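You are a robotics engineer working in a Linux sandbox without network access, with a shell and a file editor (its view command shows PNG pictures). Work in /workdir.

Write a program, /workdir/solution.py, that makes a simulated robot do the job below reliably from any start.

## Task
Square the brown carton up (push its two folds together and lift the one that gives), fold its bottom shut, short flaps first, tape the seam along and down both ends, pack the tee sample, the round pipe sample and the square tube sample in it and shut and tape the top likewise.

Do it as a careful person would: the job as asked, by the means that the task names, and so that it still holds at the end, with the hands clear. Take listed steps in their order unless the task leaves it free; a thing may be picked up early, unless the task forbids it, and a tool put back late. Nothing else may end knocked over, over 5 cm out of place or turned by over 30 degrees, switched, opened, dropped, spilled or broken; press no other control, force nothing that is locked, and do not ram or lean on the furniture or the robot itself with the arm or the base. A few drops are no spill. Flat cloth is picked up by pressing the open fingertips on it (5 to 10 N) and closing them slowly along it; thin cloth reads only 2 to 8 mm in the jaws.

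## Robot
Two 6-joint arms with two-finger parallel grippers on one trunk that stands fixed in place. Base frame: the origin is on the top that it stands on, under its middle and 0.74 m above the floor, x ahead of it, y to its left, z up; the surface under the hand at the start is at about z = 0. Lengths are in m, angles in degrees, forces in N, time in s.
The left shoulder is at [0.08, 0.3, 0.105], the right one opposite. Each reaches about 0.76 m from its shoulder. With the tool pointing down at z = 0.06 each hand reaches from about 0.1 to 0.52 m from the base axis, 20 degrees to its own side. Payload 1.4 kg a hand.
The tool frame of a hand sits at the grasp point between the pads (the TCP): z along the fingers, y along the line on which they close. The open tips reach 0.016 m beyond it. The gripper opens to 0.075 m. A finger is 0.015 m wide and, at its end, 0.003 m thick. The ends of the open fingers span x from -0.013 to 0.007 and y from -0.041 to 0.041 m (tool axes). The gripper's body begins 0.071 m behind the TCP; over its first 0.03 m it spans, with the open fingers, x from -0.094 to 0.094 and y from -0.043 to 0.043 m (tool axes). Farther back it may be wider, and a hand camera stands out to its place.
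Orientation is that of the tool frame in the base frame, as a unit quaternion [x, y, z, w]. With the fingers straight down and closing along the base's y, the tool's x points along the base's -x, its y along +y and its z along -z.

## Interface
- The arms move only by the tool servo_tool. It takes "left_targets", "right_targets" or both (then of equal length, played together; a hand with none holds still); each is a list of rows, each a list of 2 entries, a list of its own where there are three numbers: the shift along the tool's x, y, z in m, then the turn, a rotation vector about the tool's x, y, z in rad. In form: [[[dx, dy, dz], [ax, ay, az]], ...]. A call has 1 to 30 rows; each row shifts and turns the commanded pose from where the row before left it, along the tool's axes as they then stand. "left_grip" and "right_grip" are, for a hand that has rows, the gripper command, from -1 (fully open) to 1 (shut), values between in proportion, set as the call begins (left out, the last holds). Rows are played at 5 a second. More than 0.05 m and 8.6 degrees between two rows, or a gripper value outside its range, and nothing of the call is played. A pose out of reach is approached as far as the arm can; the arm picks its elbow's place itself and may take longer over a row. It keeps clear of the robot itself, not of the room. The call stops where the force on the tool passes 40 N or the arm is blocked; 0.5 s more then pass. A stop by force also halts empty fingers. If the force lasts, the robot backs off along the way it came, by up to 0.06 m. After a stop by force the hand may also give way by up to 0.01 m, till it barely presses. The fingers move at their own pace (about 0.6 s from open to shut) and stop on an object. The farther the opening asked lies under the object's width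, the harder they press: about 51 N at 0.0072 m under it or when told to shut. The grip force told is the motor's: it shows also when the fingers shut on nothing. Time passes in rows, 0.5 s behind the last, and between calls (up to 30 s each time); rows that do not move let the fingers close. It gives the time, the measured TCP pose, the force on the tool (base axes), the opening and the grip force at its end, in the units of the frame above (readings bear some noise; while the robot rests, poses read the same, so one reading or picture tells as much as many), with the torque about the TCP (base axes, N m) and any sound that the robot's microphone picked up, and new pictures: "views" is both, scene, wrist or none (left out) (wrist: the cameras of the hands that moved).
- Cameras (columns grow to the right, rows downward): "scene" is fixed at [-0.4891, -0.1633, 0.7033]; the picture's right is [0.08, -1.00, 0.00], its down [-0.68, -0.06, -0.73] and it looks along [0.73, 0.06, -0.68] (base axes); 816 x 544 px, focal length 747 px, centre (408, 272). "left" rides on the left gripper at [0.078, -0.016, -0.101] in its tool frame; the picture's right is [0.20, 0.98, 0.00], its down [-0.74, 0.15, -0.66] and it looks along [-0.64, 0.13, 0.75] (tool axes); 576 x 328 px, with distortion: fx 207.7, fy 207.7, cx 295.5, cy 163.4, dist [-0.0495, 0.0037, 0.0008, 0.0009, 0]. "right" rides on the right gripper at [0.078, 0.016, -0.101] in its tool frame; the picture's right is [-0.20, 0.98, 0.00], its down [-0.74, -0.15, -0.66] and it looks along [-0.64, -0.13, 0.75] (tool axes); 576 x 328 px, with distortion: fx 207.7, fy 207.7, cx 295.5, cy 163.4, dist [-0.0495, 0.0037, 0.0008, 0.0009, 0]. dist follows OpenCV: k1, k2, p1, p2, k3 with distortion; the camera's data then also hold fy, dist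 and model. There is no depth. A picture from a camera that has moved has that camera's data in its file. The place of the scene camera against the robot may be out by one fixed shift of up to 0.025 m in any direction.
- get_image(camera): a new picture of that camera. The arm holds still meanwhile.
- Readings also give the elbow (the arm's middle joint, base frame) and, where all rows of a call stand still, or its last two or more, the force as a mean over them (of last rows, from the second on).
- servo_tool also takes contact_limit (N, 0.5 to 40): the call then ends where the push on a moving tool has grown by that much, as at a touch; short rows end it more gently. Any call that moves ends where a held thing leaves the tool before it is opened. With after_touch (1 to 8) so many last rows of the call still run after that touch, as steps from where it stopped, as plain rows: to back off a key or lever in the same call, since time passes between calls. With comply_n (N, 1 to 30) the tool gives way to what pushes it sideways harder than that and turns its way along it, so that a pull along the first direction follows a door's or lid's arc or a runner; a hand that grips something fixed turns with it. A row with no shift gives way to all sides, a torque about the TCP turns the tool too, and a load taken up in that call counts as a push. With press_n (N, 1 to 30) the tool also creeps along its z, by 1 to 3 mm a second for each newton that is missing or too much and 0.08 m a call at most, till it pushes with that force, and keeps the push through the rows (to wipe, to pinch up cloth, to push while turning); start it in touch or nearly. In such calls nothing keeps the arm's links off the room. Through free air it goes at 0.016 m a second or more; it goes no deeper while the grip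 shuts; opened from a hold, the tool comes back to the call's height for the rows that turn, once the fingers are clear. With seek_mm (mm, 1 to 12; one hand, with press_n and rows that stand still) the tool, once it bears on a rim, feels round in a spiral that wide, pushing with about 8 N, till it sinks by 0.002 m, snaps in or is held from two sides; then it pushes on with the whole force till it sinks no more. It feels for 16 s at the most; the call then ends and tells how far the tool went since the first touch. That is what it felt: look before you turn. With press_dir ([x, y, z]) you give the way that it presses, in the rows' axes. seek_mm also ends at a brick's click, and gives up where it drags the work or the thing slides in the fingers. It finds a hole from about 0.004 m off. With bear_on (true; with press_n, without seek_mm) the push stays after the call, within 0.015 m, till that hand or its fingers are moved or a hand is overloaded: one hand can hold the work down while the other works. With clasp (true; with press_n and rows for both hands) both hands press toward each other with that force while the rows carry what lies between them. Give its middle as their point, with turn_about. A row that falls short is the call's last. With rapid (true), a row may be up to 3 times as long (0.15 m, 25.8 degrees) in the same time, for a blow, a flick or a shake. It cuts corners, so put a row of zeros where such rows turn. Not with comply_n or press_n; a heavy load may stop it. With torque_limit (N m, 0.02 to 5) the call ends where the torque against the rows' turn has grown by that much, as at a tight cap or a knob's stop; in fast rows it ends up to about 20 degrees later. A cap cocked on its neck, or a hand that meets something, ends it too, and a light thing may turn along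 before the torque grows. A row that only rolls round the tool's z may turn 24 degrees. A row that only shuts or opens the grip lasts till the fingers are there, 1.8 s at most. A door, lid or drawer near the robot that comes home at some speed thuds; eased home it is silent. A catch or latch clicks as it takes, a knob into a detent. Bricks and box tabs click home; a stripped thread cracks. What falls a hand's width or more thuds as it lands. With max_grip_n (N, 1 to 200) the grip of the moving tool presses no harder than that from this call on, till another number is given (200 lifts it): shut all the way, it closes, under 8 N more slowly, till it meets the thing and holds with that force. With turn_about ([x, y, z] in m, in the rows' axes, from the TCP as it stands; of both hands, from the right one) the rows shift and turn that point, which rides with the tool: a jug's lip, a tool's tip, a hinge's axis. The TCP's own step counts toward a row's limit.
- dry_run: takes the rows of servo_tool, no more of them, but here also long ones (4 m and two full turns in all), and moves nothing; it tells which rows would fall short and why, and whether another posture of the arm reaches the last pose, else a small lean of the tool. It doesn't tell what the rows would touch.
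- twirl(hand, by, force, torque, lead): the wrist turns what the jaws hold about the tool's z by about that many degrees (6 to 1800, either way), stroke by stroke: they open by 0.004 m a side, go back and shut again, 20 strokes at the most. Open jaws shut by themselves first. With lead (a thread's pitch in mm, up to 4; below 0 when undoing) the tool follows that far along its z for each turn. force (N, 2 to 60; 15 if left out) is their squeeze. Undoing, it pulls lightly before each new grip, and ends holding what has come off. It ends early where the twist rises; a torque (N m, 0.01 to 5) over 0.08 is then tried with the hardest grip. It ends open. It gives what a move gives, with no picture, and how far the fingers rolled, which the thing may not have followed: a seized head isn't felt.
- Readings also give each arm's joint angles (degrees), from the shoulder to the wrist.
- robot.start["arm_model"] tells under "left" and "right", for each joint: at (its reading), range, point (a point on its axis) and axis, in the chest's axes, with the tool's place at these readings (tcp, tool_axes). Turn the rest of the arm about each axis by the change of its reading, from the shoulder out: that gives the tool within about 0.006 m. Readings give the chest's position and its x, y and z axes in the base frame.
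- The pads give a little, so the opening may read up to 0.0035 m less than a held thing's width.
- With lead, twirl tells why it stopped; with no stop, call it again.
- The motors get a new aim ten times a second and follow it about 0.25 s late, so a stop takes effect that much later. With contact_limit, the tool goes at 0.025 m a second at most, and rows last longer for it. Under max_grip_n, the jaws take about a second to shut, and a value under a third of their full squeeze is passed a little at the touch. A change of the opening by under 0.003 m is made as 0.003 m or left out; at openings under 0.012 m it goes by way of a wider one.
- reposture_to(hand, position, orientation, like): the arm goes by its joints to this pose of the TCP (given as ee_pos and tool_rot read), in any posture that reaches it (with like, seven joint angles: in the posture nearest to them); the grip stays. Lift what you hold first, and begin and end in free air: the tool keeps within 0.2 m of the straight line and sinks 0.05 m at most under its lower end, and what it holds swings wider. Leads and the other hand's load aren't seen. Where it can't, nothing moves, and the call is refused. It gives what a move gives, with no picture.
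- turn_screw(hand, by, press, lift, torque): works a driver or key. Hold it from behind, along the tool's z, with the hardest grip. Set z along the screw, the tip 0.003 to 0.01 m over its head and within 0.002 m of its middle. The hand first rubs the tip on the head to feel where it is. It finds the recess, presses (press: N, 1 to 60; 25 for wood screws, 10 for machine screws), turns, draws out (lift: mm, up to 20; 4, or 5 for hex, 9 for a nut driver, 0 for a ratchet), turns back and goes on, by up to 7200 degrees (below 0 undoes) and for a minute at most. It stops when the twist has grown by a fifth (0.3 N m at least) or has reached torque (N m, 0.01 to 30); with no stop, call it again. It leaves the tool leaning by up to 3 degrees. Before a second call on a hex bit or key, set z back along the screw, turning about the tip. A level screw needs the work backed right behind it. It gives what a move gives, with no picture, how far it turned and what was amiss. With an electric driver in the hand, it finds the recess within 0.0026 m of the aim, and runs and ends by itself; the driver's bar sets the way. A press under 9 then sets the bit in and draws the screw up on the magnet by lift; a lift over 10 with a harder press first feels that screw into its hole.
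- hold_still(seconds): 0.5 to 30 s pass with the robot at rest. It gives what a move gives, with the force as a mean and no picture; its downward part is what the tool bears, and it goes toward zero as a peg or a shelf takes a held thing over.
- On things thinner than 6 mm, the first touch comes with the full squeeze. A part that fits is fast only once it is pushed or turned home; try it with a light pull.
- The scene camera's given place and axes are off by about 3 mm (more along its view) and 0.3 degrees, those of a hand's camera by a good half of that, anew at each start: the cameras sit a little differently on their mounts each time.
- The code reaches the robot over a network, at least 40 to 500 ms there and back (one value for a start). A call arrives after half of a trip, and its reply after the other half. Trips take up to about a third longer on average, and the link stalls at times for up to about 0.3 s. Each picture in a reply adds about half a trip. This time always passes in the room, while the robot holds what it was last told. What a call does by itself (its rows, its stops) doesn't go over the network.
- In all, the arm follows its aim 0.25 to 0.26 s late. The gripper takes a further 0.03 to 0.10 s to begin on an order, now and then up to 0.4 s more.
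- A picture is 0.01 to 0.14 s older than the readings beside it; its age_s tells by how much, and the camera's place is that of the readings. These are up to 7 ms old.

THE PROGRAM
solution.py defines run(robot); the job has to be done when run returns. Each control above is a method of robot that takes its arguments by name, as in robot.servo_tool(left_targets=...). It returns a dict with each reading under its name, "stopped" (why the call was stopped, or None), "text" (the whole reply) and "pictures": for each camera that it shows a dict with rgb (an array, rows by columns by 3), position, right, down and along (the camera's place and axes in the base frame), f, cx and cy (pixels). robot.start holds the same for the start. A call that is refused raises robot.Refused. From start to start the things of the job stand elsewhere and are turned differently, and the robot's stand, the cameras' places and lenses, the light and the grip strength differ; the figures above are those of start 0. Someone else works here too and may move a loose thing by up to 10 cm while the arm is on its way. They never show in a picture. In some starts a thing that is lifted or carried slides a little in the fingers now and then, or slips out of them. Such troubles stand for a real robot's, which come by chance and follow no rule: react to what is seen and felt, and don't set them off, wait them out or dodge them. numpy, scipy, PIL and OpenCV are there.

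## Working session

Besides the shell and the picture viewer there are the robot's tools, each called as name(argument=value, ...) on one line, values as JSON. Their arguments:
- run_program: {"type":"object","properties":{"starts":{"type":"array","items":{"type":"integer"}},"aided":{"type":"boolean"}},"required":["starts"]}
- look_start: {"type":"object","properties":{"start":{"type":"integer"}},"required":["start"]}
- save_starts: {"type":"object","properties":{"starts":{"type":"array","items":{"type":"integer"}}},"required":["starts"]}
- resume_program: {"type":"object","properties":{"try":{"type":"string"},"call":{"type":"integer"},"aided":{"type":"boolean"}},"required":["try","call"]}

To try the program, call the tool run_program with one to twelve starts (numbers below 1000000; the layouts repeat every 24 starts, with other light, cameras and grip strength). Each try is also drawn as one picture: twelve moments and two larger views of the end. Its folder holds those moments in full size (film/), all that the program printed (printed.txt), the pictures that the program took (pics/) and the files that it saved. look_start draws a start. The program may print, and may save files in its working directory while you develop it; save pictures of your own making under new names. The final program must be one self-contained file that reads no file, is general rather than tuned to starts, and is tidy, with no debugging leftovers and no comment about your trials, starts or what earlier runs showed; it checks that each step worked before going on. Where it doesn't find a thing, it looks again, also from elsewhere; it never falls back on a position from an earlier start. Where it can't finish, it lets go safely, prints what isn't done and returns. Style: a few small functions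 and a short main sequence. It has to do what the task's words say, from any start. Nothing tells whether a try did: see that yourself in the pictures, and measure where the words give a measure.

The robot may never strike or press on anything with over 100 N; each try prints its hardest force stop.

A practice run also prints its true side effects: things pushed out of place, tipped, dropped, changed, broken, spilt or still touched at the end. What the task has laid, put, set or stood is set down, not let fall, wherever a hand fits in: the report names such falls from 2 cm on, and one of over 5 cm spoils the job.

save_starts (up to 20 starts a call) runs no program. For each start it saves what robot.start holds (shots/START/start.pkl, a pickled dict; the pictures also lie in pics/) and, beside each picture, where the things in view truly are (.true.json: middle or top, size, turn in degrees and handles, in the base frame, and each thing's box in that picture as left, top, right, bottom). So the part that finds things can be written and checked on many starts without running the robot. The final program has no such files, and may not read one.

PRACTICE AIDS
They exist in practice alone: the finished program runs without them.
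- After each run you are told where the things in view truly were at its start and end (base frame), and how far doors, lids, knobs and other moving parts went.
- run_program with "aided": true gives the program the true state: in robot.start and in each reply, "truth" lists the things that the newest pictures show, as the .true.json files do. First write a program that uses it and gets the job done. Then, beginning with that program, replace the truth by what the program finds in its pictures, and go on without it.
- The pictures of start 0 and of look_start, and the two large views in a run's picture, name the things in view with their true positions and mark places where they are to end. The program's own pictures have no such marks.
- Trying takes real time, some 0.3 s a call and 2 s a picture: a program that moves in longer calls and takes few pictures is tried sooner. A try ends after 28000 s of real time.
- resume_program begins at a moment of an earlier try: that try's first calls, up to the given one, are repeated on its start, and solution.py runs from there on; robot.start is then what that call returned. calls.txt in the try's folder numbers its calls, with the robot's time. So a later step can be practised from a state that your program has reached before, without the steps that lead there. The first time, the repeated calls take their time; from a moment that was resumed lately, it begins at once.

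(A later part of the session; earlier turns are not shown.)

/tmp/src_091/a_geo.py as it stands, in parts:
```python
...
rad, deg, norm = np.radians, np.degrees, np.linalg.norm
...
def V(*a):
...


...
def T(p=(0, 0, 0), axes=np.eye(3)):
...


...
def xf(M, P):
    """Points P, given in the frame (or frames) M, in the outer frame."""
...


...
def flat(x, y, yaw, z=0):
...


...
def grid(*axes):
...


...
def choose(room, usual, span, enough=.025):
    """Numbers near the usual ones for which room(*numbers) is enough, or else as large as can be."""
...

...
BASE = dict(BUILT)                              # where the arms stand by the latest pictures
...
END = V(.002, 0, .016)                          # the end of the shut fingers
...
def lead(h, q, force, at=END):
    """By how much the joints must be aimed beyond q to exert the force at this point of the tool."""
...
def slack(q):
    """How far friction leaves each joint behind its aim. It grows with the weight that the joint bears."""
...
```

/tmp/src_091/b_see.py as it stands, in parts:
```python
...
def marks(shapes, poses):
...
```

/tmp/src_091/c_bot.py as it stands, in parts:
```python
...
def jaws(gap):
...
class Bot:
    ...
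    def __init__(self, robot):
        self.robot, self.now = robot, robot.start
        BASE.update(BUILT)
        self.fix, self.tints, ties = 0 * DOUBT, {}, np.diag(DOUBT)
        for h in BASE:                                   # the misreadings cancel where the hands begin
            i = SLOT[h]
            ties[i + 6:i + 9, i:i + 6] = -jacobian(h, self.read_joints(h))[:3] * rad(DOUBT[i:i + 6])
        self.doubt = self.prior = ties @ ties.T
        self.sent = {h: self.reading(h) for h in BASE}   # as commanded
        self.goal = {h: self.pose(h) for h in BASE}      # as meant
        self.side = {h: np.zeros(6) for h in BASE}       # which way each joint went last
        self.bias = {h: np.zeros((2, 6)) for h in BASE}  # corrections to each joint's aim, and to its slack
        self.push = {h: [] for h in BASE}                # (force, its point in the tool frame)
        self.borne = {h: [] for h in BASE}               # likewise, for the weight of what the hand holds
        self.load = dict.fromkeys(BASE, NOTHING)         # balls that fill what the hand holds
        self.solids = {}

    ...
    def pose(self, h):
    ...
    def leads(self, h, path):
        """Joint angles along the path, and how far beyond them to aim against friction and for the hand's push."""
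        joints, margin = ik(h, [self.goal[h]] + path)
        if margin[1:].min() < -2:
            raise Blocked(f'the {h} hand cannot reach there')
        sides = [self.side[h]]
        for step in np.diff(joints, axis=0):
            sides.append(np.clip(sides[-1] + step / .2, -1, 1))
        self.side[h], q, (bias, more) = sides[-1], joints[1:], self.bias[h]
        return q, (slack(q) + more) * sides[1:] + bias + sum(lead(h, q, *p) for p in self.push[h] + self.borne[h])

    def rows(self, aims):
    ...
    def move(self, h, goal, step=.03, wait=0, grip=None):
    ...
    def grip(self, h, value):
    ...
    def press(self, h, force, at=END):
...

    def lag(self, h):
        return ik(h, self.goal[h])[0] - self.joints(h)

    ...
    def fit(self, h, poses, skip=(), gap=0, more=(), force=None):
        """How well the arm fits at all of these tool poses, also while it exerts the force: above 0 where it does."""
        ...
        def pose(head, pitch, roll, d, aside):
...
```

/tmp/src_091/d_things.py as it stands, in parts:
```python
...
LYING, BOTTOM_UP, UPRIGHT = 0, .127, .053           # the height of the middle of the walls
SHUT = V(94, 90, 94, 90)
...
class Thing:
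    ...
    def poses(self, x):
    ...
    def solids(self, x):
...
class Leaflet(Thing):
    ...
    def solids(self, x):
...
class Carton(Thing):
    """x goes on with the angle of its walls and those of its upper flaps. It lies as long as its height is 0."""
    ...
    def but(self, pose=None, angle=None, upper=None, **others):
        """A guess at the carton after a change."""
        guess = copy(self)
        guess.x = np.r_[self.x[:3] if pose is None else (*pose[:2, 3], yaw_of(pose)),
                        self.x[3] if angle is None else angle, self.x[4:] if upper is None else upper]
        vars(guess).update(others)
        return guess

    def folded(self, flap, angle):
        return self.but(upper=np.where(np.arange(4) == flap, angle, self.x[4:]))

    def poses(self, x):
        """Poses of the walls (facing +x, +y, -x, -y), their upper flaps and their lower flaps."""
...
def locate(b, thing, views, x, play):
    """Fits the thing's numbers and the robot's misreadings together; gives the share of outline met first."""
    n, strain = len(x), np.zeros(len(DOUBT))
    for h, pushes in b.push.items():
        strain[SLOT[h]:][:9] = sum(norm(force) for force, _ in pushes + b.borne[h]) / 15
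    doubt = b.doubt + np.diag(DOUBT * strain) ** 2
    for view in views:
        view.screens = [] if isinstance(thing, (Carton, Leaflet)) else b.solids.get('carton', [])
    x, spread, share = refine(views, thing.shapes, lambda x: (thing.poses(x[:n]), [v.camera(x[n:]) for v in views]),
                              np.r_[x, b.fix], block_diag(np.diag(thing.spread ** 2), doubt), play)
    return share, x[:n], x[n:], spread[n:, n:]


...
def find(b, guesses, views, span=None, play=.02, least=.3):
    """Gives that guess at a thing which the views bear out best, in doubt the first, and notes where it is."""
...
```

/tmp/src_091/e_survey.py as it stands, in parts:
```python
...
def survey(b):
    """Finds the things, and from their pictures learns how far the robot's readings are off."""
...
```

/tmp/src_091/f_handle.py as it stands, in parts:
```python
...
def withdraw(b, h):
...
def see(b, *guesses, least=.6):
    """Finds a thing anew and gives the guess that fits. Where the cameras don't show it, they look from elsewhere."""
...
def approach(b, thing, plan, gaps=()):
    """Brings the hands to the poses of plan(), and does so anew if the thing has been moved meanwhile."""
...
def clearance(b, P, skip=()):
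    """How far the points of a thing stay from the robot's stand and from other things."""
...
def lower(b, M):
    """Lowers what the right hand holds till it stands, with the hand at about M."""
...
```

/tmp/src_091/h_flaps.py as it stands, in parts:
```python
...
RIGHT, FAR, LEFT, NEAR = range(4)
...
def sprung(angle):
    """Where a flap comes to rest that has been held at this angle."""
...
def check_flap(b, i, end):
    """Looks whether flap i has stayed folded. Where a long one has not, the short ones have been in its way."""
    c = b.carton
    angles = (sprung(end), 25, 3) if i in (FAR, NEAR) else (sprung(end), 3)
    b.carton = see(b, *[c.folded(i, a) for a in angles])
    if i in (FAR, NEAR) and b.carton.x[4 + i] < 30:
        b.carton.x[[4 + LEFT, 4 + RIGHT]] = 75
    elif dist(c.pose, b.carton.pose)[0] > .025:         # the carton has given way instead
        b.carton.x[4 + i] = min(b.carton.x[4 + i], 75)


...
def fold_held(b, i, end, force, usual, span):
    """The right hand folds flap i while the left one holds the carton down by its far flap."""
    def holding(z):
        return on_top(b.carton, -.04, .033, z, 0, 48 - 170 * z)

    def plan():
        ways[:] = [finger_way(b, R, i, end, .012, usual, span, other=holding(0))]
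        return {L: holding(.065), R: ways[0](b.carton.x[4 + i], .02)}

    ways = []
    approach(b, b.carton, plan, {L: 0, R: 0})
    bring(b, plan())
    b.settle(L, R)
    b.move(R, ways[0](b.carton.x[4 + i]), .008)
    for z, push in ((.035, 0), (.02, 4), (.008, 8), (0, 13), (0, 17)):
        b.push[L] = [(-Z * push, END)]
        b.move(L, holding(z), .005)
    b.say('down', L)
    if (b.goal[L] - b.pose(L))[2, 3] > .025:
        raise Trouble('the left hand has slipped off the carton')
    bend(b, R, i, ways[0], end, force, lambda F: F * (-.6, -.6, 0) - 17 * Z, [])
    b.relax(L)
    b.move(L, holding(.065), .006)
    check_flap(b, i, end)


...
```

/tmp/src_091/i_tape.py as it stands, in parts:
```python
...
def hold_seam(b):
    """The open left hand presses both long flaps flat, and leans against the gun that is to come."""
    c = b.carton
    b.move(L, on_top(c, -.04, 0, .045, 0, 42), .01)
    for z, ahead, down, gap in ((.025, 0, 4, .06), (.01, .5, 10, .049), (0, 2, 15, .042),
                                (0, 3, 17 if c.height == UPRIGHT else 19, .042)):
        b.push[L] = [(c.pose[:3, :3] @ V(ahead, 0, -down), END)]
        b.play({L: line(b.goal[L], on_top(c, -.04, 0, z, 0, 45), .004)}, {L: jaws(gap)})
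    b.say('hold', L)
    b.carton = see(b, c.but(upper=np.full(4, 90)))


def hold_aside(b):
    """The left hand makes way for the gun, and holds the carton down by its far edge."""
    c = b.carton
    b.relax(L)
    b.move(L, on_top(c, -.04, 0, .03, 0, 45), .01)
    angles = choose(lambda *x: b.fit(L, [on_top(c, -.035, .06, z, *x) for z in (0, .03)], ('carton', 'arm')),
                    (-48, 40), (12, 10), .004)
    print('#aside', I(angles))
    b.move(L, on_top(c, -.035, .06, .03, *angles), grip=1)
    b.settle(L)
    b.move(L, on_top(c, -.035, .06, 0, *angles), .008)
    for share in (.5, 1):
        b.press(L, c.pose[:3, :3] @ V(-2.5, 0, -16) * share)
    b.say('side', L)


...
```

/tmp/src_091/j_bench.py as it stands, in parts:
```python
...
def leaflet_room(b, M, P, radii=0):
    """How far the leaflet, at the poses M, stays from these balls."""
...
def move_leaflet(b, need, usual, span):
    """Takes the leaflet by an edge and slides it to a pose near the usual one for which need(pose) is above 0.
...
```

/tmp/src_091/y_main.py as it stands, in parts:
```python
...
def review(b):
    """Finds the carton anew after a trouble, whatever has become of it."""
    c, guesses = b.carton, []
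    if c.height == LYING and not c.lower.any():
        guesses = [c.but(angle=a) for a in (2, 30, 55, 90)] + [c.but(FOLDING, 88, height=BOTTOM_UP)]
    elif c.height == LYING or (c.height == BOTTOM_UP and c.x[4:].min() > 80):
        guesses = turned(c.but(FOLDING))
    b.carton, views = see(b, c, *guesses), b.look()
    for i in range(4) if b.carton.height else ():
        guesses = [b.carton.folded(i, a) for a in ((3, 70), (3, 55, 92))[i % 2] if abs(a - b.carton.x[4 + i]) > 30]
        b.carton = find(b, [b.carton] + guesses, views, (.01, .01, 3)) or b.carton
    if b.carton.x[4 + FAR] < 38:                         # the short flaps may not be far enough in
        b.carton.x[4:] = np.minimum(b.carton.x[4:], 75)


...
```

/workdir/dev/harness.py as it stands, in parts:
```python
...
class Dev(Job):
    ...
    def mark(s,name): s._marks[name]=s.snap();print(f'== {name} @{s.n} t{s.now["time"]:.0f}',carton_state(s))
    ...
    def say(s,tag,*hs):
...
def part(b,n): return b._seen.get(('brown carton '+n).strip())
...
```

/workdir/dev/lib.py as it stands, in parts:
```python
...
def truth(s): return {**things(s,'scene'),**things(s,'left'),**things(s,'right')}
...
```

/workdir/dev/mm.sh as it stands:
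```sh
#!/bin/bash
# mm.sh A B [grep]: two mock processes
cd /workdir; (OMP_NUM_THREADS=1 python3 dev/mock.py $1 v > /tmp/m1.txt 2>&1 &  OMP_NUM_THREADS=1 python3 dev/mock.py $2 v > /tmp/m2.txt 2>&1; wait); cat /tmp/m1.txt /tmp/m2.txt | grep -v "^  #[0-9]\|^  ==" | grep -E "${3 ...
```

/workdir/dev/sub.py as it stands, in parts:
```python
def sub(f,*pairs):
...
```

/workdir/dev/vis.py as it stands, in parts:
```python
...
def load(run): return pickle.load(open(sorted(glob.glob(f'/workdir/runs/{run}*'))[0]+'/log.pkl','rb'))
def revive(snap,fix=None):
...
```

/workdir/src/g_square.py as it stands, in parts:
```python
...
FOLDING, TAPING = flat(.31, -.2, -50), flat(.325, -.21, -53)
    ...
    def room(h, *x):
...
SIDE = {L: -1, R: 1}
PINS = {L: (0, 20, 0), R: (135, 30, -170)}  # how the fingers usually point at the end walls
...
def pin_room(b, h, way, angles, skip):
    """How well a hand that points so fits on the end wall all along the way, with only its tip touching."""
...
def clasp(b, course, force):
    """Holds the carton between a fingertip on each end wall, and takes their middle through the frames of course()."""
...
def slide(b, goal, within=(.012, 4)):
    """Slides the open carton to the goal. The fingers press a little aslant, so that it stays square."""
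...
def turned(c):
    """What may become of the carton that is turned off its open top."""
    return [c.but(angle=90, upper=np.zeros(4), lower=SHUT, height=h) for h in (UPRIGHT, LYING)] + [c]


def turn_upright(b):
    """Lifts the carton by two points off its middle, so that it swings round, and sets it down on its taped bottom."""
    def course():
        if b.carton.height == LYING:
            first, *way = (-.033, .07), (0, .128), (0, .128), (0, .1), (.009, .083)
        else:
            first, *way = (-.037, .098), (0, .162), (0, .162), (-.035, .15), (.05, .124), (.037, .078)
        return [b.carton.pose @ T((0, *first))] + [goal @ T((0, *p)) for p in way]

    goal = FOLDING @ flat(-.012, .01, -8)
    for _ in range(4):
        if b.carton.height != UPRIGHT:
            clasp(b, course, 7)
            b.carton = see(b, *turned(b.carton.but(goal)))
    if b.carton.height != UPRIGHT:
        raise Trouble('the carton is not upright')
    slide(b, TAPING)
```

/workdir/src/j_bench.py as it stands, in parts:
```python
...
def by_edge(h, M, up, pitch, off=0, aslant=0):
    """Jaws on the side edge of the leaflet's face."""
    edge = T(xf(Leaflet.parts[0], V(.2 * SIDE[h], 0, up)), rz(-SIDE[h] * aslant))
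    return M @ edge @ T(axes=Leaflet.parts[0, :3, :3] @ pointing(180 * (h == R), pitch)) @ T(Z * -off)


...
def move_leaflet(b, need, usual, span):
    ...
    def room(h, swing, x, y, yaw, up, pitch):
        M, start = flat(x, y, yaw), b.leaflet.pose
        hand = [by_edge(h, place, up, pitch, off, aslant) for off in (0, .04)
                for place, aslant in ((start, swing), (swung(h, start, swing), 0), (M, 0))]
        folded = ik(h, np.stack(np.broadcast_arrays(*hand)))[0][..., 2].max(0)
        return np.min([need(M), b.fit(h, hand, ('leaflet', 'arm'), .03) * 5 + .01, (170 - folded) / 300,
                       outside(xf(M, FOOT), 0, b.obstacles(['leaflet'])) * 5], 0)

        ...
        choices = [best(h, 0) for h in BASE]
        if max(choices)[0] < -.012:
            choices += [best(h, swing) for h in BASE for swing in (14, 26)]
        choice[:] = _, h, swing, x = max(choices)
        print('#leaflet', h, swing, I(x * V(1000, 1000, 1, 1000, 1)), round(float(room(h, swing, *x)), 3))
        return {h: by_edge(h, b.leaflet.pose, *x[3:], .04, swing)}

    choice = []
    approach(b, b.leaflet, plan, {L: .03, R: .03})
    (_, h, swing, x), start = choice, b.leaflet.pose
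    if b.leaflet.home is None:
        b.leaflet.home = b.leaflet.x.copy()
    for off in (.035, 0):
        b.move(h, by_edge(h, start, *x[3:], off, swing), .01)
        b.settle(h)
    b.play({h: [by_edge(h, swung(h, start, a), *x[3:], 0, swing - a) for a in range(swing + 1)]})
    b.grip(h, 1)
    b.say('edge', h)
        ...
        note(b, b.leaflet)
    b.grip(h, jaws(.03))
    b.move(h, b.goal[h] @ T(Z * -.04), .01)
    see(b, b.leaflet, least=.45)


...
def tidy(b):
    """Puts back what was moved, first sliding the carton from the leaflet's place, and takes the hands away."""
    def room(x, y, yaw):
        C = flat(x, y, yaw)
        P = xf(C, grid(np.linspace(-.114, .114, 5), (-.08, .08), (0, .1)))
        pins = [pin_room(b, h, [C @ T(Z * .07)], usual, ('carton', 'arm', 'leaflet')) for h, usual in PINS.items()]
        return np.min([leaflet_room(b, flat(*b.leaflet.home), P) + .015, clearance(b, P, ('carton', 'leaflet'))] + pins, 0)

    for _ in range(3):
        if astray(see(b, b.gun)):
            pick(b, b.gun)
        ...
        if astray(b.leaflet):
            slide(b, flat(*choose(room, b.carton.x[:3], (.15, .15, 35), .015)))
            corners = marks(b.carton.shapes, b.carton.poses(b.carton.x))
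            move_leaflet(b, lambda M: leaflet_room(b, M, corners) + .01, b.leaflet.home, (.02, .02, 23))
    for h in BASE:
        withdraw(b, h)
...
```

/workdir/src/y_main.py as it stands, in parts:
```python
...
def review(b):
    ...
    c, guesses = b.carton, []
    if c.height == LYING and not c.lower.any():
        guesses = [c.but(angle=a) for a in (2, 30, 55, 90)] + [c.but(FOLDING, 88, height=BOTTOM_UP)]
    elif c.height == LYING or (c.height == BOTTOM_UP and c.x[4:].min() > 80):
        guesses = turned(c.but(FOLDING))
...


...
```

```bash
cd /workdir && python3 - <<'E'
exec(open('dev/sub.py').read())
sub('src/g_square.py',
"""    return [c.but(angle=90, upper=np.zeros(4), lower=SHUT, height=h) for h in (UPRIGHT, LYING)] + [c]
""","""    return [c.but(angle=90, upper=upper, lower=SHUT - upper, height=height)
            for upper, height in ((0 * SHUT, UPRIGHT), (SHUT, LYING), (SHUT, BOTTOM_UP))]
""",
"(-.033, .07), (0, .128), (0, .128), (0, .1), (.009, .083)","(-.029, .078), (0, .138), (0, .138), (0, .1), (0, .076)",
"(-.037, .098), (0, .162), (0, .162), (-.035, .15), (.05, .124), (.037, .078)",
"(-.037, .099), (0, .162), (-.01, .162), (-.04, .133), (.01, .127), (.06, .108), (.04, .078)",
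"clasp(b, course, 7)","clasp(b, course, 8)")
sub('src/y_main.py',
"c.height == LYING and not c.lower.any():","c.height == LYING and c.x[4:].max() < 45:",
"elif c.height == LYING or (c.height == BOTTOM_UP and c.x[4:].min() > 80):","elif c.height != UPRIGHT and c.x[4:].min() > 80:")
sub('src/j_bench.py',
"V(.2 * SIDE[h], 0, up)","V(.2 * SIDE[h], .006, up)",
"b.fit(h, hand, ('leaflet', 'arm'), .03)","b.fit(h, hand, ('leaflet', 'arm'), .04)",
"approach(b, b.leaflet, plan, {L: .03, R: .03})","approach(b, b.leaflet, plan, {L: .05, R: .05})",
"    b.grip(h, jaws(.03))\n    b.move(h, b.goal[h] @ T(Z * -.04), .01)","    b.grip(h, jaws(.04))\n    b.move(h, b.goal[h] @ T(Z * -.04), .01)",
"""    def room(x, y, yaw):
        C = flat(x, y, yaw)
        P = xf(C, grid(np.linspace(-.114, .114, 5), (-.08, .08), (0, .1)))
        pins = [pin_room(b, h, [C @ T(Z * .07)], usual, ('carton', 'arm', 'leaflet')) for h, usual in PINS.items()]
        return np.min([leaflet_room(b, flat(*b.leaflet.home), P) + .015, clearance(b, P, ('carton', 'leaflet'))] + pins, 0)

""","""    def room(x, y, yaw):
        C = flat(x, y, yaw)
        pins = [pin_room(b, h, [C @ T(Z * .07)], usual, ('carton', 'arm', 'leaflet')) for h, usual in PINS.items()]
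        return np.min([leaflet_room(b, flat(*b.leaflet.home), xf(C, base)) + .007,
                       clearance(b, xf(C, base), ('carton', 'leaflet'))] + pins, 0)

    base = grid(np.linspace(-.114, .114, 9), np.linspace(-.08, .08, 7), [0])
""",
"""            slide(b, flat(*choose(room, b.carton.x[:3], (.15, .15, 35), .015)))
            corners = marks(b.carton.shapes, b.carton.poses(b.carton.x))
            move_leaflet(b, lambda M: leaflet_room(b, M, corners) + .01, b.leaflet.home, (.02, .02, 23))
""","""            if leaflet_room(b, flat(*b.leaflet.home), xf(b.carton.pose, base)) < .005:
                slide(b, flat(*choose(room, b.carton.x[:3], (.15, .15, 35), .015)))
            move_leaflet(b, lambda M: leaflet_room(b, M, xf(b.carton.pose, base)) + .015, b.leaflet.home, (.02, .02, 20))
""")
sub('src/d_things.py',
"else b.solids.get('carton', [])","else b.solids.get('carton', []) + b.solids.get('leaflet', [])",
"""        vars(guess).update(others)
""","""        vars(guess).update({'spread': Carton.spread, **others})
""",
"""        return self.but(upper=np.where(np.arange(4) == flap, angle, self.x[4:]))
""","""        this = np.arange(8) == 4 + flap
        return self.but(upper=np.where(this, angle, self.x)[4:], spread=np.where(this, 7, Carton.spread))
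""")
sub('src/h_flaps.py',
"""    b.carton = see(b, *[c.folded(i, a) for a in angles])
""","""    b.carton = see(b, *[c.folded(i, a) for a in angles])
    if b.carton.x[4 + i] < sprung(end) - 15:             # the hands may have hidden it
        for h in BASE:
            withdraw(b, h)
        b.carton = see(b, *[c.folded(i, a) for a in angles])
""",
"angles = (sprung(end), 25, 3) if i in (FAR, NEAR) else (sprung(end), 3)","angles = (sprung(end) + 4, 25, 3) if i in (FAR, NEAR) else (sprung(end) + 2, 3)",
"""    for z, push in ((.035, 0), (.02, 4), (.008, 8), (0, 13), (0, 17)):
        b.push[L] = [(-Z * push, END)]
        b.move(L, holding(z), .005)
""","""    for z, push in ((.035, 0), (.02, 4), (.008, 8), (0, 11)):
        b.push[L] = [(-Z * push, END)]
        b.move(L, holding(z), .005)
    b.bear(L, -Z * 17)
""")
sub('src/i_tape.py',
"""    for z, ahead, down, gap in ((.025, 0, 4, .06), (.01, .5, 10, .049), (0, 2, 15, .042),
                                (0, 3, 17 if c.height == UPRIGHT else 19, .042)):
""","""    for z, ahead, down, gap in ((.025, 0, 4, .06), (.01, .5, 10, .049), (0, 2, 14, .042)):
""",
"""{L: jaws(gap)})
    b.say('hold', L)""","""{L: jaws(gap)})
    b.bear(L, c.pose[:3, :3] @ V(3, 0, -17 if c.height == UPRIGHT else -19))
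    b.say('hold', L)""",
"""    for share in (.5, 1):
        b.press(L, c.pose[:3, :3] @ V(-2.5, 0, -16) * share)
""","""    b.press(L, c.pose[:3, :3] @ V(-1.2, 0, -8))
    b.bear(L, c.pose[:3, :3] @ V(-2.5, 0, -16))
""")
sub('src/c_bot.py',
"""        self.borne = {h: [] for h in BASE} ""","""        self.most = dict.fromkeys(BASE, 40.)             # the hardest push that an arm does not balk at
        self.borne = {h: [] for h in BASE} """,
"""        return q, (slack(q) + more) * sides[1:] + bias + sum(lead(h, q, *p) for p in self.push[h] + self.borne[h])
""","""        pushes = [(force / max(1, norm(force) / self.most[h]), at) for force, at in self.push[h]] + self.borne[h]
        return q, (slack(q) + more) * sides[1:] + bias + sum(lead(h, q, *push) for push in pushes)
""",
"""    def lag(self, h):
""","""    def bear(self, h, force):
        \"\"\"Builds the push up bit by bit. Where the arm balks at that, it is spared the full force from then on.\"\"\"
        before = self.push[h][0][0]
        for push in np.linspace(before, force, int(norm(force - before) / 2) + 2)[1:]:
            self.push[h] = [(push, END)]
            try:
                self.move(h, self.goal[h], wait=1)
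            except Trouble:
                self.most[h] = max(13, min(self.most[h], norm(push)) - 2)
                raise

    def lag(self, h):
""")
E
grep -n "b.push\[L\]\|b.push =\|press(" src/*.py | cut -c1-170; grep -n "folded(" src/*.py | cut -c1-150
```

```text
src/c_bot.py:161:        with suppress(Short):
src/c_bot.py:164:    def press(self, h, force, at=END):
src/c_bot.py:301:            with suppress(Short):
src/c_bot.py:305:            with suppress(Short):
src/e_survey.py:94:        with suppress(Blocked):
src/e_survey.py:100:                with suppress(Blocked):
src/f_handle.py:35:            with suppress(Blocked):
src/f_handle.py:48:    with suppress(Blocked):
src/g_square.py:52:        b.press(h, -4 * Z)
src/g_square.py:54:    b.push = {h: [(unit((paths[h][-1] - b.goal[h])[:3, 3]) * 2 - 4 * Z, END)] for h in BASE}
src/g_square.py:71:        b.press(L, -force * Z)
src/g_square.py:80:        b.push = {L: [(u * force * .8 - Z * max(14, force * .7), END)],
src/g_square.py:112:    b.press(L, -7 * Z)
src/g_square.py:178:        b.push = {h: [(-SIDE[h] * G[:3, 0] * force, END)] for h in BASE}
src/g_square.py:236:    b.press(L, Z * -2.5)
src/g_square.py:242:    b.push[L] = [(Z * 1.2, Z * .09)]
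src/h_flaps.py:71:        b.push = {h: [(F, END + Y * gap / 2)], other: [(answer(F), END)]}
src/h_flaps.py:166:        b.push[L] = [(-Z * push, END)]
src/i_tape.py:36:        b.push[L] = [(c.pose[:3, :3] @ V(ahead, 0, -down), END)]
src/i_tape.py:54:    b.press(L, c.pose[:3, :3] @ V(-1.2, 0, -8))
src/i_tape.py:134:            with suppress(Blocked):
src/j_bench.py:94:    with suppress(Short):
src/j_bench.py:98:    with suppress(Short):
src/j_bench.py:104:    with suppress(Short):
src/j_bench.py:123:                with suppress(Blocked):
src/j_bench.py:202:            with suppress(Blocked):
src/y_main.py:24:        with suppress(Trouble):
src/y_main.py:29:    with suppress(Trouble):
src/y_main.py:31:    with suppress(Trouble):
src/d_things.py:94:    def folded(self, flap, angle):
src/h_flaps.py:85:    b.carton = see(b, *[c.folded(i, a) for a in angles])
src/h_flaps.py:89:        b.carton = see(b, *[c.folded(i, a) for a in angles])
src/y_main.py:45:        guesses = [b.carton.folded(i, a) for a in ((3, 70), (3, 55, 92))[i % 2] if abs(a - b.carton.x[4 + i]) > 30]
```

```bash
cd /workdir && python3 - <<'E'
exec(open('dev/sub.py').read())
sub('src/h_flaps.py',
"""    b.carton = see(b, *[c.folded(i, a) for a in angles])
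    if b.carton.x[4 + i] < sprung(end) - 15:             # the hands may have hidden it
        for h in BASE:
            withdraw(b, h)
        b.carton = see(b, *[c.folded(i, a) for a in angles])
""","""    b.carton = see(b, *[c.folded(i, a) for a in angles]).but()
    if b.carton.x[4 + i] < sprung(end) - 15:             # the hands may have hidden it
        for h in BASE:
            withdraw(b, h)
        b.carton = see(b, *[c.folded(i, a) for a in angles]).but()
""","F * (-.6, -.6, 0) - 17 * Z","F * (-.6, -.6, 0) - 16 * Z")
sub('src/y_main.py',"b.carton = find(b, [b.carton] + guesses, views, (.01, .01, 3)) or b.carton","b.carton = (find(b, [b.carton] + guesses, views, (.01, .01, 3)) or b.carton).but()")
E
cat > dev/flapq.py <<'E'
# flapq.py RUN.. : shares of the guesses after each fold, with a tight and with a loose flap
exec(open('/workdir/dev/vis.py').read())
import re
for run in sys.argv[1:]:
    lg=load(run);txt=open(sorted(glob.glob(f'/workdir/runs/{run}*'))[0]+'/printed.txt').read();o=run+':'
    for m in re.finditer(r'#(\d+) held .*\n(?:.*\n)*?#(\d+) (?:find|NOT FOUND) carton',txt):
        n=int(m.group(2));es=[e for e in lg['views'] if n-2<=e[0]<=n]
        if len(es)<3: continue
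        b=revive(es[-1][3]);vs=[review(e) for e in es];c=b.carton;end='bottom' if c.height==BOTTOM_UP else 'top'
        names=('right','back','left','front') if end=='bottom' else ('right','front','left','back')
        true=V(*[(part(b,f'{w} {end} flap') or {'now':a})['now'] for w,a in zip(names,c.x[4:])]);i=int(np.argmax(true-c.x[4:]))
        if true[i]-c.x[4+i]<15: continue
        g0=46.8 if i%2 else 93.6 if true[i]>80 else 68.6 if i==RIGHT else 51.4;o+=f' |{i}:{true[i]:.0f}'
        for loose in (0,1):
            r=[]
            for a in ((g0+4*loose,25,3) if i%2 else (g0+2*loose,3)):
                g=c.folded(i,a);g=g if loose else g.but();sh,x,_,_=locate(b,g,vs,g.x,.02);r.append((sh,x[4+i]))
            wrong=max([s for s,a in r[1:] if abs(a-true[i])>12]+[0]);right=max([r[0]]+[q for q in r if abs(q[1]-true[i])<12])
            o+=f' {(right[0]-wrong)*100:+.0f}'+(f'@{right[1]:.0f}' if loose else '')
    print(o,flush=True)
E
(OMP_NUM_THREADS=1 timeout 500 python3 dev/flapq.py 091_start19 091_start6 091_start16 > /tmp/f1.txt 2>&1 & OMP_NUM_THREADS=1 timeout 500 python3 dev/flapq.py 091_start2 091_start22 088_start17 > /tmp/f2.txt 2>&1; wait); cat /tmp/f1.txt /tmp/f2.txt
```

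```text
091_start19: |0:68 +8 +8@71 |2:63 +8 +9@55 |2:98 +4 +5@97 |0:95 +9 +9@97 |1:53 +1 +9@57 |3:53 +9 +23@53 |0:69 +10 +7@71 |2:64 +0 -0@53 |2:92 +6 +2@96 |0:95 +11 +12@97 |1:53 -4 +7@57 |1:53 +12 +9@55 |1:53 +14 +14@53 |1:53 +17 +22@53 |3:53 +16 +17@53
091_start6: |0:69 +10 +10@71 |2:62 +4 +4@53 |2:94 +8 +7@92 |0:95 +8 +8@97 |1:53 +13 +18@53 |3:53 +10 +16@54 |0:70 +13 +13@71 |2:62 +0 +0@53 |2:92 +6 +6@96 |0:96 +14 +14@96 |1:53 +13 +23@54 |3:53 +8 +12@51
091_start16: |0:70 +10 +10@71 |2:67 +3 +4@53 |2:93 +17 +14@92 |0:95 +7 +7@96 |1:53 +17 +16@53 |3:53 +5 +10@54 |0:72 +12 +12@71 |2:68 -1 +0@53 |2:92 +6 +4@96 |0:97 +9 +10@96 |1:53 +15 +18@53 |3:53 +18 +20@53
091_start2: |0:70 +8 +8@71 |2:62 +3 +3@53 |2:94 +13 +11@93 |0:95 +9 +8@96 |1:53 +15 +16@52 |3:51 +19 +21@51 |0:72 +10 +10@71 |2:66 +0 +1@53 |2:93 +13 +7@96 |0:96 +11 +10@96 |1:53 +22 +12@53 |3:53 +20 +22@53
091_start22: |0:70 +10 +10@71 |2:59 -1 -1@53 |2:96 +5 +5@94 |0:95 +8 +8@97 |1:53 +9 +13@53 |3:53 +12 +16@53 |0:72 +11 +11@71 |2:62 +0 +0@53 |2:92 +4 +2@96 |0:97 +11 +11@97 |1:53 +19 +20@54 |3:53 +16 +16@52
088_start17: |0:70 +8 +7@71 |2:63 +1 +1@53 |2:63 +2 +2@53 |2:96 +13 +12@95 |0:96 +7 +7@96 |1:53 +19 +23@54 |3:53 +7 +14@54 |0:71 +9 +9@71 |2:64 -0 -0@53 |2:64 +0 +0@53 |2:64 +0 +0@53 |2:64 -0 -0@53 |2:64 -0 -0@53 |2:64 -1 -1@53 |2:64 +1 +2@53 |2:64 +0 +0@53 |2:64 +1 +1@53 |2:64 -0 -0@53 |2:64 -1 -1@53 |2:64 +1 +1@53 |2:64 -0 -0@53 |2:94 +5 +5@96 |0:98 +9 +9@96 |1:53 +9 +15@54 |3:53 +30 +32@52
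```

```bash
cd /workdir && cat > dev/j1.py <<'E'
OOPS=4;LAST=99
def _turn(b):
    turn_upright(b)
    k=[i for i,p in enumerate(((.403,.041),(.392,.036),(.33,.008))) if norm(b.truth0[:2]-p)<.0012] if not hasattr(b,'did') else []
    b.did=1
    if k:
        goal=FOLDING@flat(0,.0,(-30,0,-15)[k[0]])
        clasp(b,lambda:[b.carton.pose@T((0,.035,.064))]+[goal@T((0,*p)) for p in((0,.17),(0,.17),(0,.11))],8)
        b.carton=see(b,*turned(b.carton.but(goal)));b.mark('lying')
        turn_upright(b)
def _survey(b):
    t=b.truth.get('leaflet');survey(b);t=t or b.truth.get('leaflet');b.truth0=V(*t['centre']) if t else V(*b.leaflet.x)
STEPS=tuple((n,_turn if s is turn_upright else _survey if s is survey else s) for n,s in STEPS)
E
./mk.sh dev/j1.py; sed -n '/^def run/,$p' dev/harness.py | cut -c1-200; timeout 500 dev/mm.sh 19 23 "START|TROUBLE|ENOUGH|Not done|Error|File|packed|! reach|leaflet|pins"
```

```text
def run(robot):
    st=None
    if 'STATES' in globals():
        S=[pickle.loads(zlib.decompress(base64.b64decode(x))) for x in STATES];st=min(S,key=lambda s:abs(s['r']['time']-robot.start['time'])+norm(np.subtract(s['r']['right_ee_pos'],robot.start['right_
    b=Dev(robot,st)
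    try: job(b)
    except Trouble as e: print('TROUBLE',e,[f'{f.name}:{f.lineno}' for f in traceback.extract_tb(e.__traceback__)][1:-1])
    except Exception as e: print('ENOUGH' if 'enough' in str(e) else traceback.format_exc())
    b.mark('end');pickle.dump({'log':b._log,'views':b._views,'marks':b._marks},open('log.pkl','wb'));print('\n'+' '*2500)
_identify=identify
def identify(b,p,views):
    k=_identify(b,p,views);print('#ID',I(p*1000),*[f'{t.share:.2f}' for t in k],I(max(k,key=lambda t:t.share).x*MM));return k

START 19 163s: #leaflet left 0 (440,48,-46,157,19) 0.026; #pins {'left': ('(22,36,-72)', 0.02), 'right': ('(135,30,-170)', 0.02)}; #pins {'left': ('(0,20,0)', 0.024), 'right': ('(128,31,-176)', 0.012)}; #pins {'left': ('(0,20,0)', 0.024), 'right': ('(127,33,-176)', 0.01)}; #pins {'left': ('(0,20,0)', 0.024), 'right': ('(134,31,-168)', 0.019)}; #pins {'left': ('(0,20,0)', 0.024), 'right': ('(147,53,-140)', 0.01)}; #leaflet left 0 (356,-45,-47,159,16) 0.021; The carton is packed and taped.;
START 23 178s: #leaflet left 0 (429,39,-39,191,28) 0.01; #pins {'left': ('(23,39,-65)', 0.02), 'right': ('(134,31,-164)', 0.015)}; #pins {'left': ('(0,20,0)', 0.024), 'right': ('(128,31,-176)', 0.012)}; #pins {'left': ('(0,20,0)', 0.024), 'right': ('(127,33,-176)', 0.01)}; #pins {'left': ('(0,20,0)', 0.024), 'right': ('(135,33,-167)', 0.018)}; #pins {'left': ('(0,21,-2)', 0.02), 'right': ('(128,33,-167)', 0.012)}; #pins {'left': ('(0,20,0)', 0.024), 'right': ('(142,43,-156)', 0.017)}; #pins {'left': ('(0,20,0)', 0.024), 'right': ('(147,53,-140)', 0.01)}; #leaflet left 0 (341,2,-60,197,19) 0.026; The carton is packed and taped.;
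```

run_program(starts=[0,1,3,7,9,13,14,17,19,20,23,28], aided=true)

```text
start 0: the program ran to its end; ended at 2059 s after 1347 calls; force stops 0; side effects: none; picture: runs/092_start0/film.png
truly, at the start (base frame, m): brown carton middle [0.103, -0.145, 0.002], turned -45.0 degrees; tee sample middle [0.693, -0.204, 0.018], turned -148.0 degrees; brown carton inside top [0.071, -0.176, 0.079], turned -45.0 degrees; round pipe sample middle [0.582, -0.17, 0.019], turned -133.0 degrees; square tube sample middle [0.753, -0.38, 0.015], turned 40.0 degrees; red tape gun middle [0.401, -0.41, 0.029], turned 50.0 degrees; brown carton back top flap middle [0.271, -0.188, 0.011], turned to 0.0 degrees (shut 90.0, open 0.0); brown carton back wall middle [0.209, -0.251, 0.011], turned to 178.0 degrees (shut 90.0, open 0.0); brown carton back bottom flap middle [0.146, -0.314, 0.011], turned to 0.0 degrees (shut 90.0, open 0.0); leaflet middle [0.404, 0.04, 0.133], turned -44.0 degrees; brown carton front top flap middle [0.165, -0.082, 0.002], turned to 0.0 degrees (shut 90.0, open 0.0); insulating tape middle [0.697, -0.477, 0.01], turned -51.0 degrees; brown carton left top flap middle [0.138, -0.06, 0.008], turned to 0.0 degrees (shut 90.0, open 0.0); brown carton left wall middle [0.078, -0.12, 0.008], turned to 2.0 degrees (shut 90.0, open 0.0); brown carton front bottom flap middle [0.04, -0.208, 0.002], turned to 0.0 degrees (shut 90.0, open 0.0); brown carton left bottom flap middle [0.018, -0.18, 0.008], turned to 0.0 degrees (shut 90.0, open 0.0)
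truly, at the end (base frame, m): brown carton middle [0.395, -0.161, 0.052], turned -56.0 degrees; brown carton back top flap middle [0.303, -0.231, 0.103], turned to 90.2 degrees (shut 90.0, open 0.0); brown carton back wall middle [0.272, -0.252, 0.052], turned to 92.5 degrees (shut 90.0, open 0.0); red tape gun middle [0.401, -0.419, 0.029], turned 46.0 degrees; brown carton left top flap middle [0.294, -0.145, 0.098], turned to 91.2 degrees (shut 90.0, open 0.0); brown carton left wall middle [0.271, -0.114, 0.052], turned to 87.5 degrees (shut 90.0, open 0.0); leaflet middle [0.404, 0.04, 0.133], turned -44.0 degrees; brown carton front top flap middle [0.364, -0.182, 0.103], turned to 90.3 degrees (shut 90.0, open 0.0)
truly, parts that move: brown carton back top flap turns from 90 (shut) to 0 (open) degrees: 0 at the start, -1.7 to 90.5 on the way, 90.2 at the end; brown carton back wall turns from 90 (shut) to 0 (open) degrees: 178 at the start, 45 to 178 on the way, 92.5 at the end; brown carton back bottom flap turns from 90 (shut) to 0 (open) degrees: 0 at the start, -1.5 to 90.5 on the way, 90 at the end; brown carton front top flap turns from 90 (shut) to 0 (open) degrees: 0 at the start, -0.4 to 90.4 on the way, 90.3 at the end; brown carton left top flap turns from 90 (shut) to 0 (open) degrees: 0 at the start, 0 to 149.9 on the way, 91.2 at the end; brown carton left wall turns from 90 (shut) to 0 (open) degrees: 2 at the start, 2 to 135 on the way, 87.5 at the end; brown carton front bottom flap turns from 90 (shut) to 0 (open) degrees: 0 at the start, -1.6 to 90.4 on the way, 90 at the end; brown carton left bottom flap turns from 90 (shut) to 0 (open) degrees: 0 at the start, 0 to 156.3 on the way, 89.7 at the end

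start 1: the program ran to its end; ended at 2328 s after 1681 calls; force stops 1, the hardest at 42 N; side effects: none; picture: runs/092_start1/film.png
truly, at the start (base frame, m): brown carton middle [0.096, -0.172, 0.002], turned -45.0 degrees; tee sample middle [0.486, -0.305, 0.018], turned 126.0 degrees; brown carton inside top [0.064, -0.203, 0.079], turned -45.0 degrees; round pipe sample middle [0.355, -0.142, 0.019], turned 141.0 degrees; square tube sample middle [0.765, -0.46, 0.015], turned -106.0 degrees; brown carton right bottom flap middle [0.165, -0.363, 0.004], turned to -0.0 degrees (shut 90.0, open 0.0); brown carton back bottom flap middle [0.137, -0.341, 0.011], turned to 0.0 degrees (shut 90.0, open 0.0); red tape gun middle [0.471, -0.551, 0.029], turned 50.0 degrees; brown carton right wall middle [0.225, -0.304, 0.004], turned to 2.0 degrees (shut 90.0, open 0.0); leaflet middle [0.499, -0.042, 0.133], turned -54.0 degrees; brown carton back wall middle [0.201, -0.278, 0.011], turned to 178.0 degrees (shut 90.0, open 0.0); brown carton left top flap middle [0.132, -0.087, 0.008], turned to 0.0 degrees (shut 90.0, open 0.0); brown carton front top flap middle [0.159, -0.109, 0.002], turned to 0.0 degrees (shut 90.0, open 0.0); brown carton right top flap middle [0.286, -0.244, 0.004], turned to -0.0 degrees (shut 90.0, open 0.0); brown carton back top flap middle [0.264, -0.216, 0.011], turned to 0.0 degrees (shut 90.0, open 0.0); brown carton front bottom flap middle [0.032, -0.234, 0.002], turned to 0.0 degrees (shut 90.0, open 0.0)
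truly, at the end (base frame, m): brown carton middle [0.375, -0.161, 0.052], turned -51.0 degrees; brown carton back top flap middle [0.287, -0.236, 0.103], turned to 90.3 degrees (shut 90.0, open 0.0); brown carton back wall middle [0.258, -0.26, 0.052], turned to 91.1 degrees (shut 90.0, open 0.0); brown carton left top flap middle [0.27, -0.153, 0.096], turned to 95.1 degrees (shut 90.0, open 0.0); brown carton left wall middle [0.245, -0.124, 0.052], turned to 88.9 degrees (shut 90.0, open 0.0); brown carton front top flap middle [0.346, -0.185, 0.103], turned to 90.6 degrees (shut 90.0, open 0.0); red tape gun middle [0.468, -0.548, 0.029], turned 49.0 degrees
truly, parts that move: brown carton right bottom flap turns from 90 (shut) to 0 (open) degrees: -0 at the start, -0 to 156.4 on the way, 89.7 at the end; brown carton back bottom flap turns from 90 (shut) to 0 (open) degrees: 0 at the start, -1.3 to 90.5 on the way, 90 at the end; brown carton right wall turns from 90 (shut) to 0 (open) degrees: 2 at the start, 2 to 135 on the way, 88.9 at the end; brown carton back wall turns from 90 (shut) to 0 (open) degrees: 178 at the start, 45 to 178 on the way, 91.1 at the end; brown carton left top flap turns from 90 (shut) to 0 (open) degrees: 0 at the start, 0 to 151.9 on the way, 95.1 at the end; brown carton front top flap turns from 90 (shut) to 0 (open) degrees: 0 at the start, -18.3 to 90.6 on the way, 90.6 at the end; brown carton right top flap turns from 90 (shut) to 0 (open) degrees: -0 at the start, -0 to 157.9 on the way, 95.8 at the end; brown carton back top flap turns from 90 (shut) to 0 (open) degrees: 0 at the start, -25.1 to 90.6 on the way, 90.3 at the end

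start 3: the program ran to its end; ended at 2494 s after 1465 calls; force stops 0; side effects: none; picture: runs/092_start3/film.png
truly, at the start (base frame, m): brown carton middle [0.103, -0.145, 0.002], turned -45.0 degrees; tee sample middle [0.602, -0.254, 0.018], turned 140.0 degrees; brown carton inside top [0.071, -0.176, 0.079], turned -45.0 degrees; round pipe sample middle [0.634, -0.385, 0.019], turned 24.0 degrees; square tube sample middle [0.807, -0.35, 0.015], turned 139.0 degrees; red tape gun middle [0.401, -0.41, 0.029], turned 50.0 degrees; brown carton back top flap middle [0.271, -0.188, 0.011], turned to 0.0 degrees (shut 90.0, open 0.0); brown carton back wall middle [0.209, -0.251, 0.011], turned to 178.0 degrees (shut 90.0, open 0.0); brown carton back bottom flap middle [0.146, -0.314, 0.011], turned to 0.0 degrees (shut 90.0, open 0.0); leaflet middle [0.404, 0.044, 0.133], turned -45.0 degrees; brown carton front top flap middle [0.165, -0.082, 0.002], turned to 0.0 degrees (shut 90.0, open 0.0); brown carton left top flap middle [0.138, -0.06, 0.008], turned to 0.0 degrees (shut 90.0, open 0.0); insulating tape middle [0.697, -0.477, 0.01], turned -51.0 degrees; brown carton left wall middle [0.078, -0.12, 0.008], turned to 2.0 degrees (shut 90.0, open 0.0); brown carton front bottom flap middle [0.04, -0.208, 0.002], turned to 0.0 degrees (shut 90.0, open 0.0); brown carton left bottom flap middle [0.018, -0.18, 0.008], turned to 0.0 degrees (shut 90.0, open 0.0)
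truly, at the end (base frame, m): brown carton middle [0.397, -0.161, 0.052], turned -57.0 degrees; brown carton back top flap middle [0.303, -0.229, 0.103], turned to 90.0 degrees (shut 90.0, open 0.0); brown carton left top flap middle [0.295, -0.143, 0.096], turned to 94.5 degrees (shut 90.0, open 0.0); brown carton left wall middle [0.273, -0.112, 0.052], turned to 87.4 degrees (shut 90.0, open 0.0); brown carton back wall middle [0.271, -0.25, 0.052], turned to 92.6 degrees (shut 90.0, open 0.0); leaflet middle [0.405, 0.046, 0.133], turned -45.0 degrees; red tape gun middle [0.41, -0.412, 0.029], turned 47.0 degrees; brown carton front top flap middle [0.365, -0.182, 0.103], turned to 90.4 degrees (shut 90.0, open 0.0)
truly, parts that move: brown carton back top flap turns from 90 (shut) to 0 (open) degrees: 0 at the start, -2.5 to 90.5 on the way, 90 at the end; brown carton back wall turns from 90 (shut) to 0 (open) degrees: 178 at the start, 45 to 178 on the way, 92.6 at the end; brown carton back bottom flap turns from 90 (shut) to 0 (open) degrees: 0 at the start, -1.9 to 90.7 on the way, 90 at the end; brown carton front top flap turns from 90 (shut) to 0 (open) degrees: 0 at the start, -0.6 to 90.5 on the way, 90.4 at the end; brown carton left top flap turns from 90 (shut) to 0 (open) degrees: 0 at the start, 0 to 155.6 on the way, 94.5 at the end; brown carton left wall turns from 90 (shut) to 0 (open) degrees: 2 at the start, 2 to 135 on the way, 87.4 at the end; brown carton front bottom flap turns from 90 (shut) to 0 (open) degrees: 0 at the start, -1.3 to 90.6 on the way, 90 at the end; brown carton left bottom flap turns from 90 (shut) to 0 (open) degrees: 0 at the start, 0 to 155.2 on the way, 89.7 at the end

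start 7: the program ran to its end; ended at 2080 s after 1571 calls; force stops 0; side effects: none; picture: runs/092_start7/film.png
truly, at the start (base frame, m): brown carton middle [0.103, -0.145, 0.002], turned -45.0 degrees; tee sample middle [0.787, -0.224, 0.018], turned 150.0 degrees; brown carton inside top [0.071, -0.176, 0.079], turned -45.0 degrees; round pipe sample middle [0.704, -0.38, 0.019], turned -41.0 degrees; square tube sample middle [0.536, -0.214, 0.015], turned 77.0 degrees; red tape gun middle [0.401, -0.41, 0.029], turned 50.0 degrees; brown carton back top flap middle [0.271, -0.188, 0.011], turned to 0.0 degrees (shut 90.0, open 0.0); brown carton back wall middle [0.209, -0.251, 0.011], turned to 178.0 degrees (shut 90.0, open 0.0); brown carton back bottom flap middle [0.146, -0.314, 0.011], turned to 0.0 degrees (shut 90.0, open 0.0); leaflet middle [0.404, 0.041, 0.133], turned -44.0 degrees; brown carton front top flap middle [0.165, -0.082, 0.002], turned to 0.0 degrees (shut 90.0, open 0.0); insulating tape middle [0.697, -0.477, 0.01], turned -51.0 degrees; brown carton left top flap middle [0.138, -0.06, 0.008], turned to 0.0 degrees (shut 90.0, open 0.0); brown carton left wall middle [0.078, -0.12, 0.008], turned to 2.0 degrees (shut 90.0, open 0.0); brown carton front bottom flap middle [0.04, -0.208, 0.002], turned to 0.0 degrees (shut 90.0, open 0.0); brown carton left bottom flap middle [0.018, -0.18, 0.008], turned to 0.0 degrees (shut 90.0, open 0.0)
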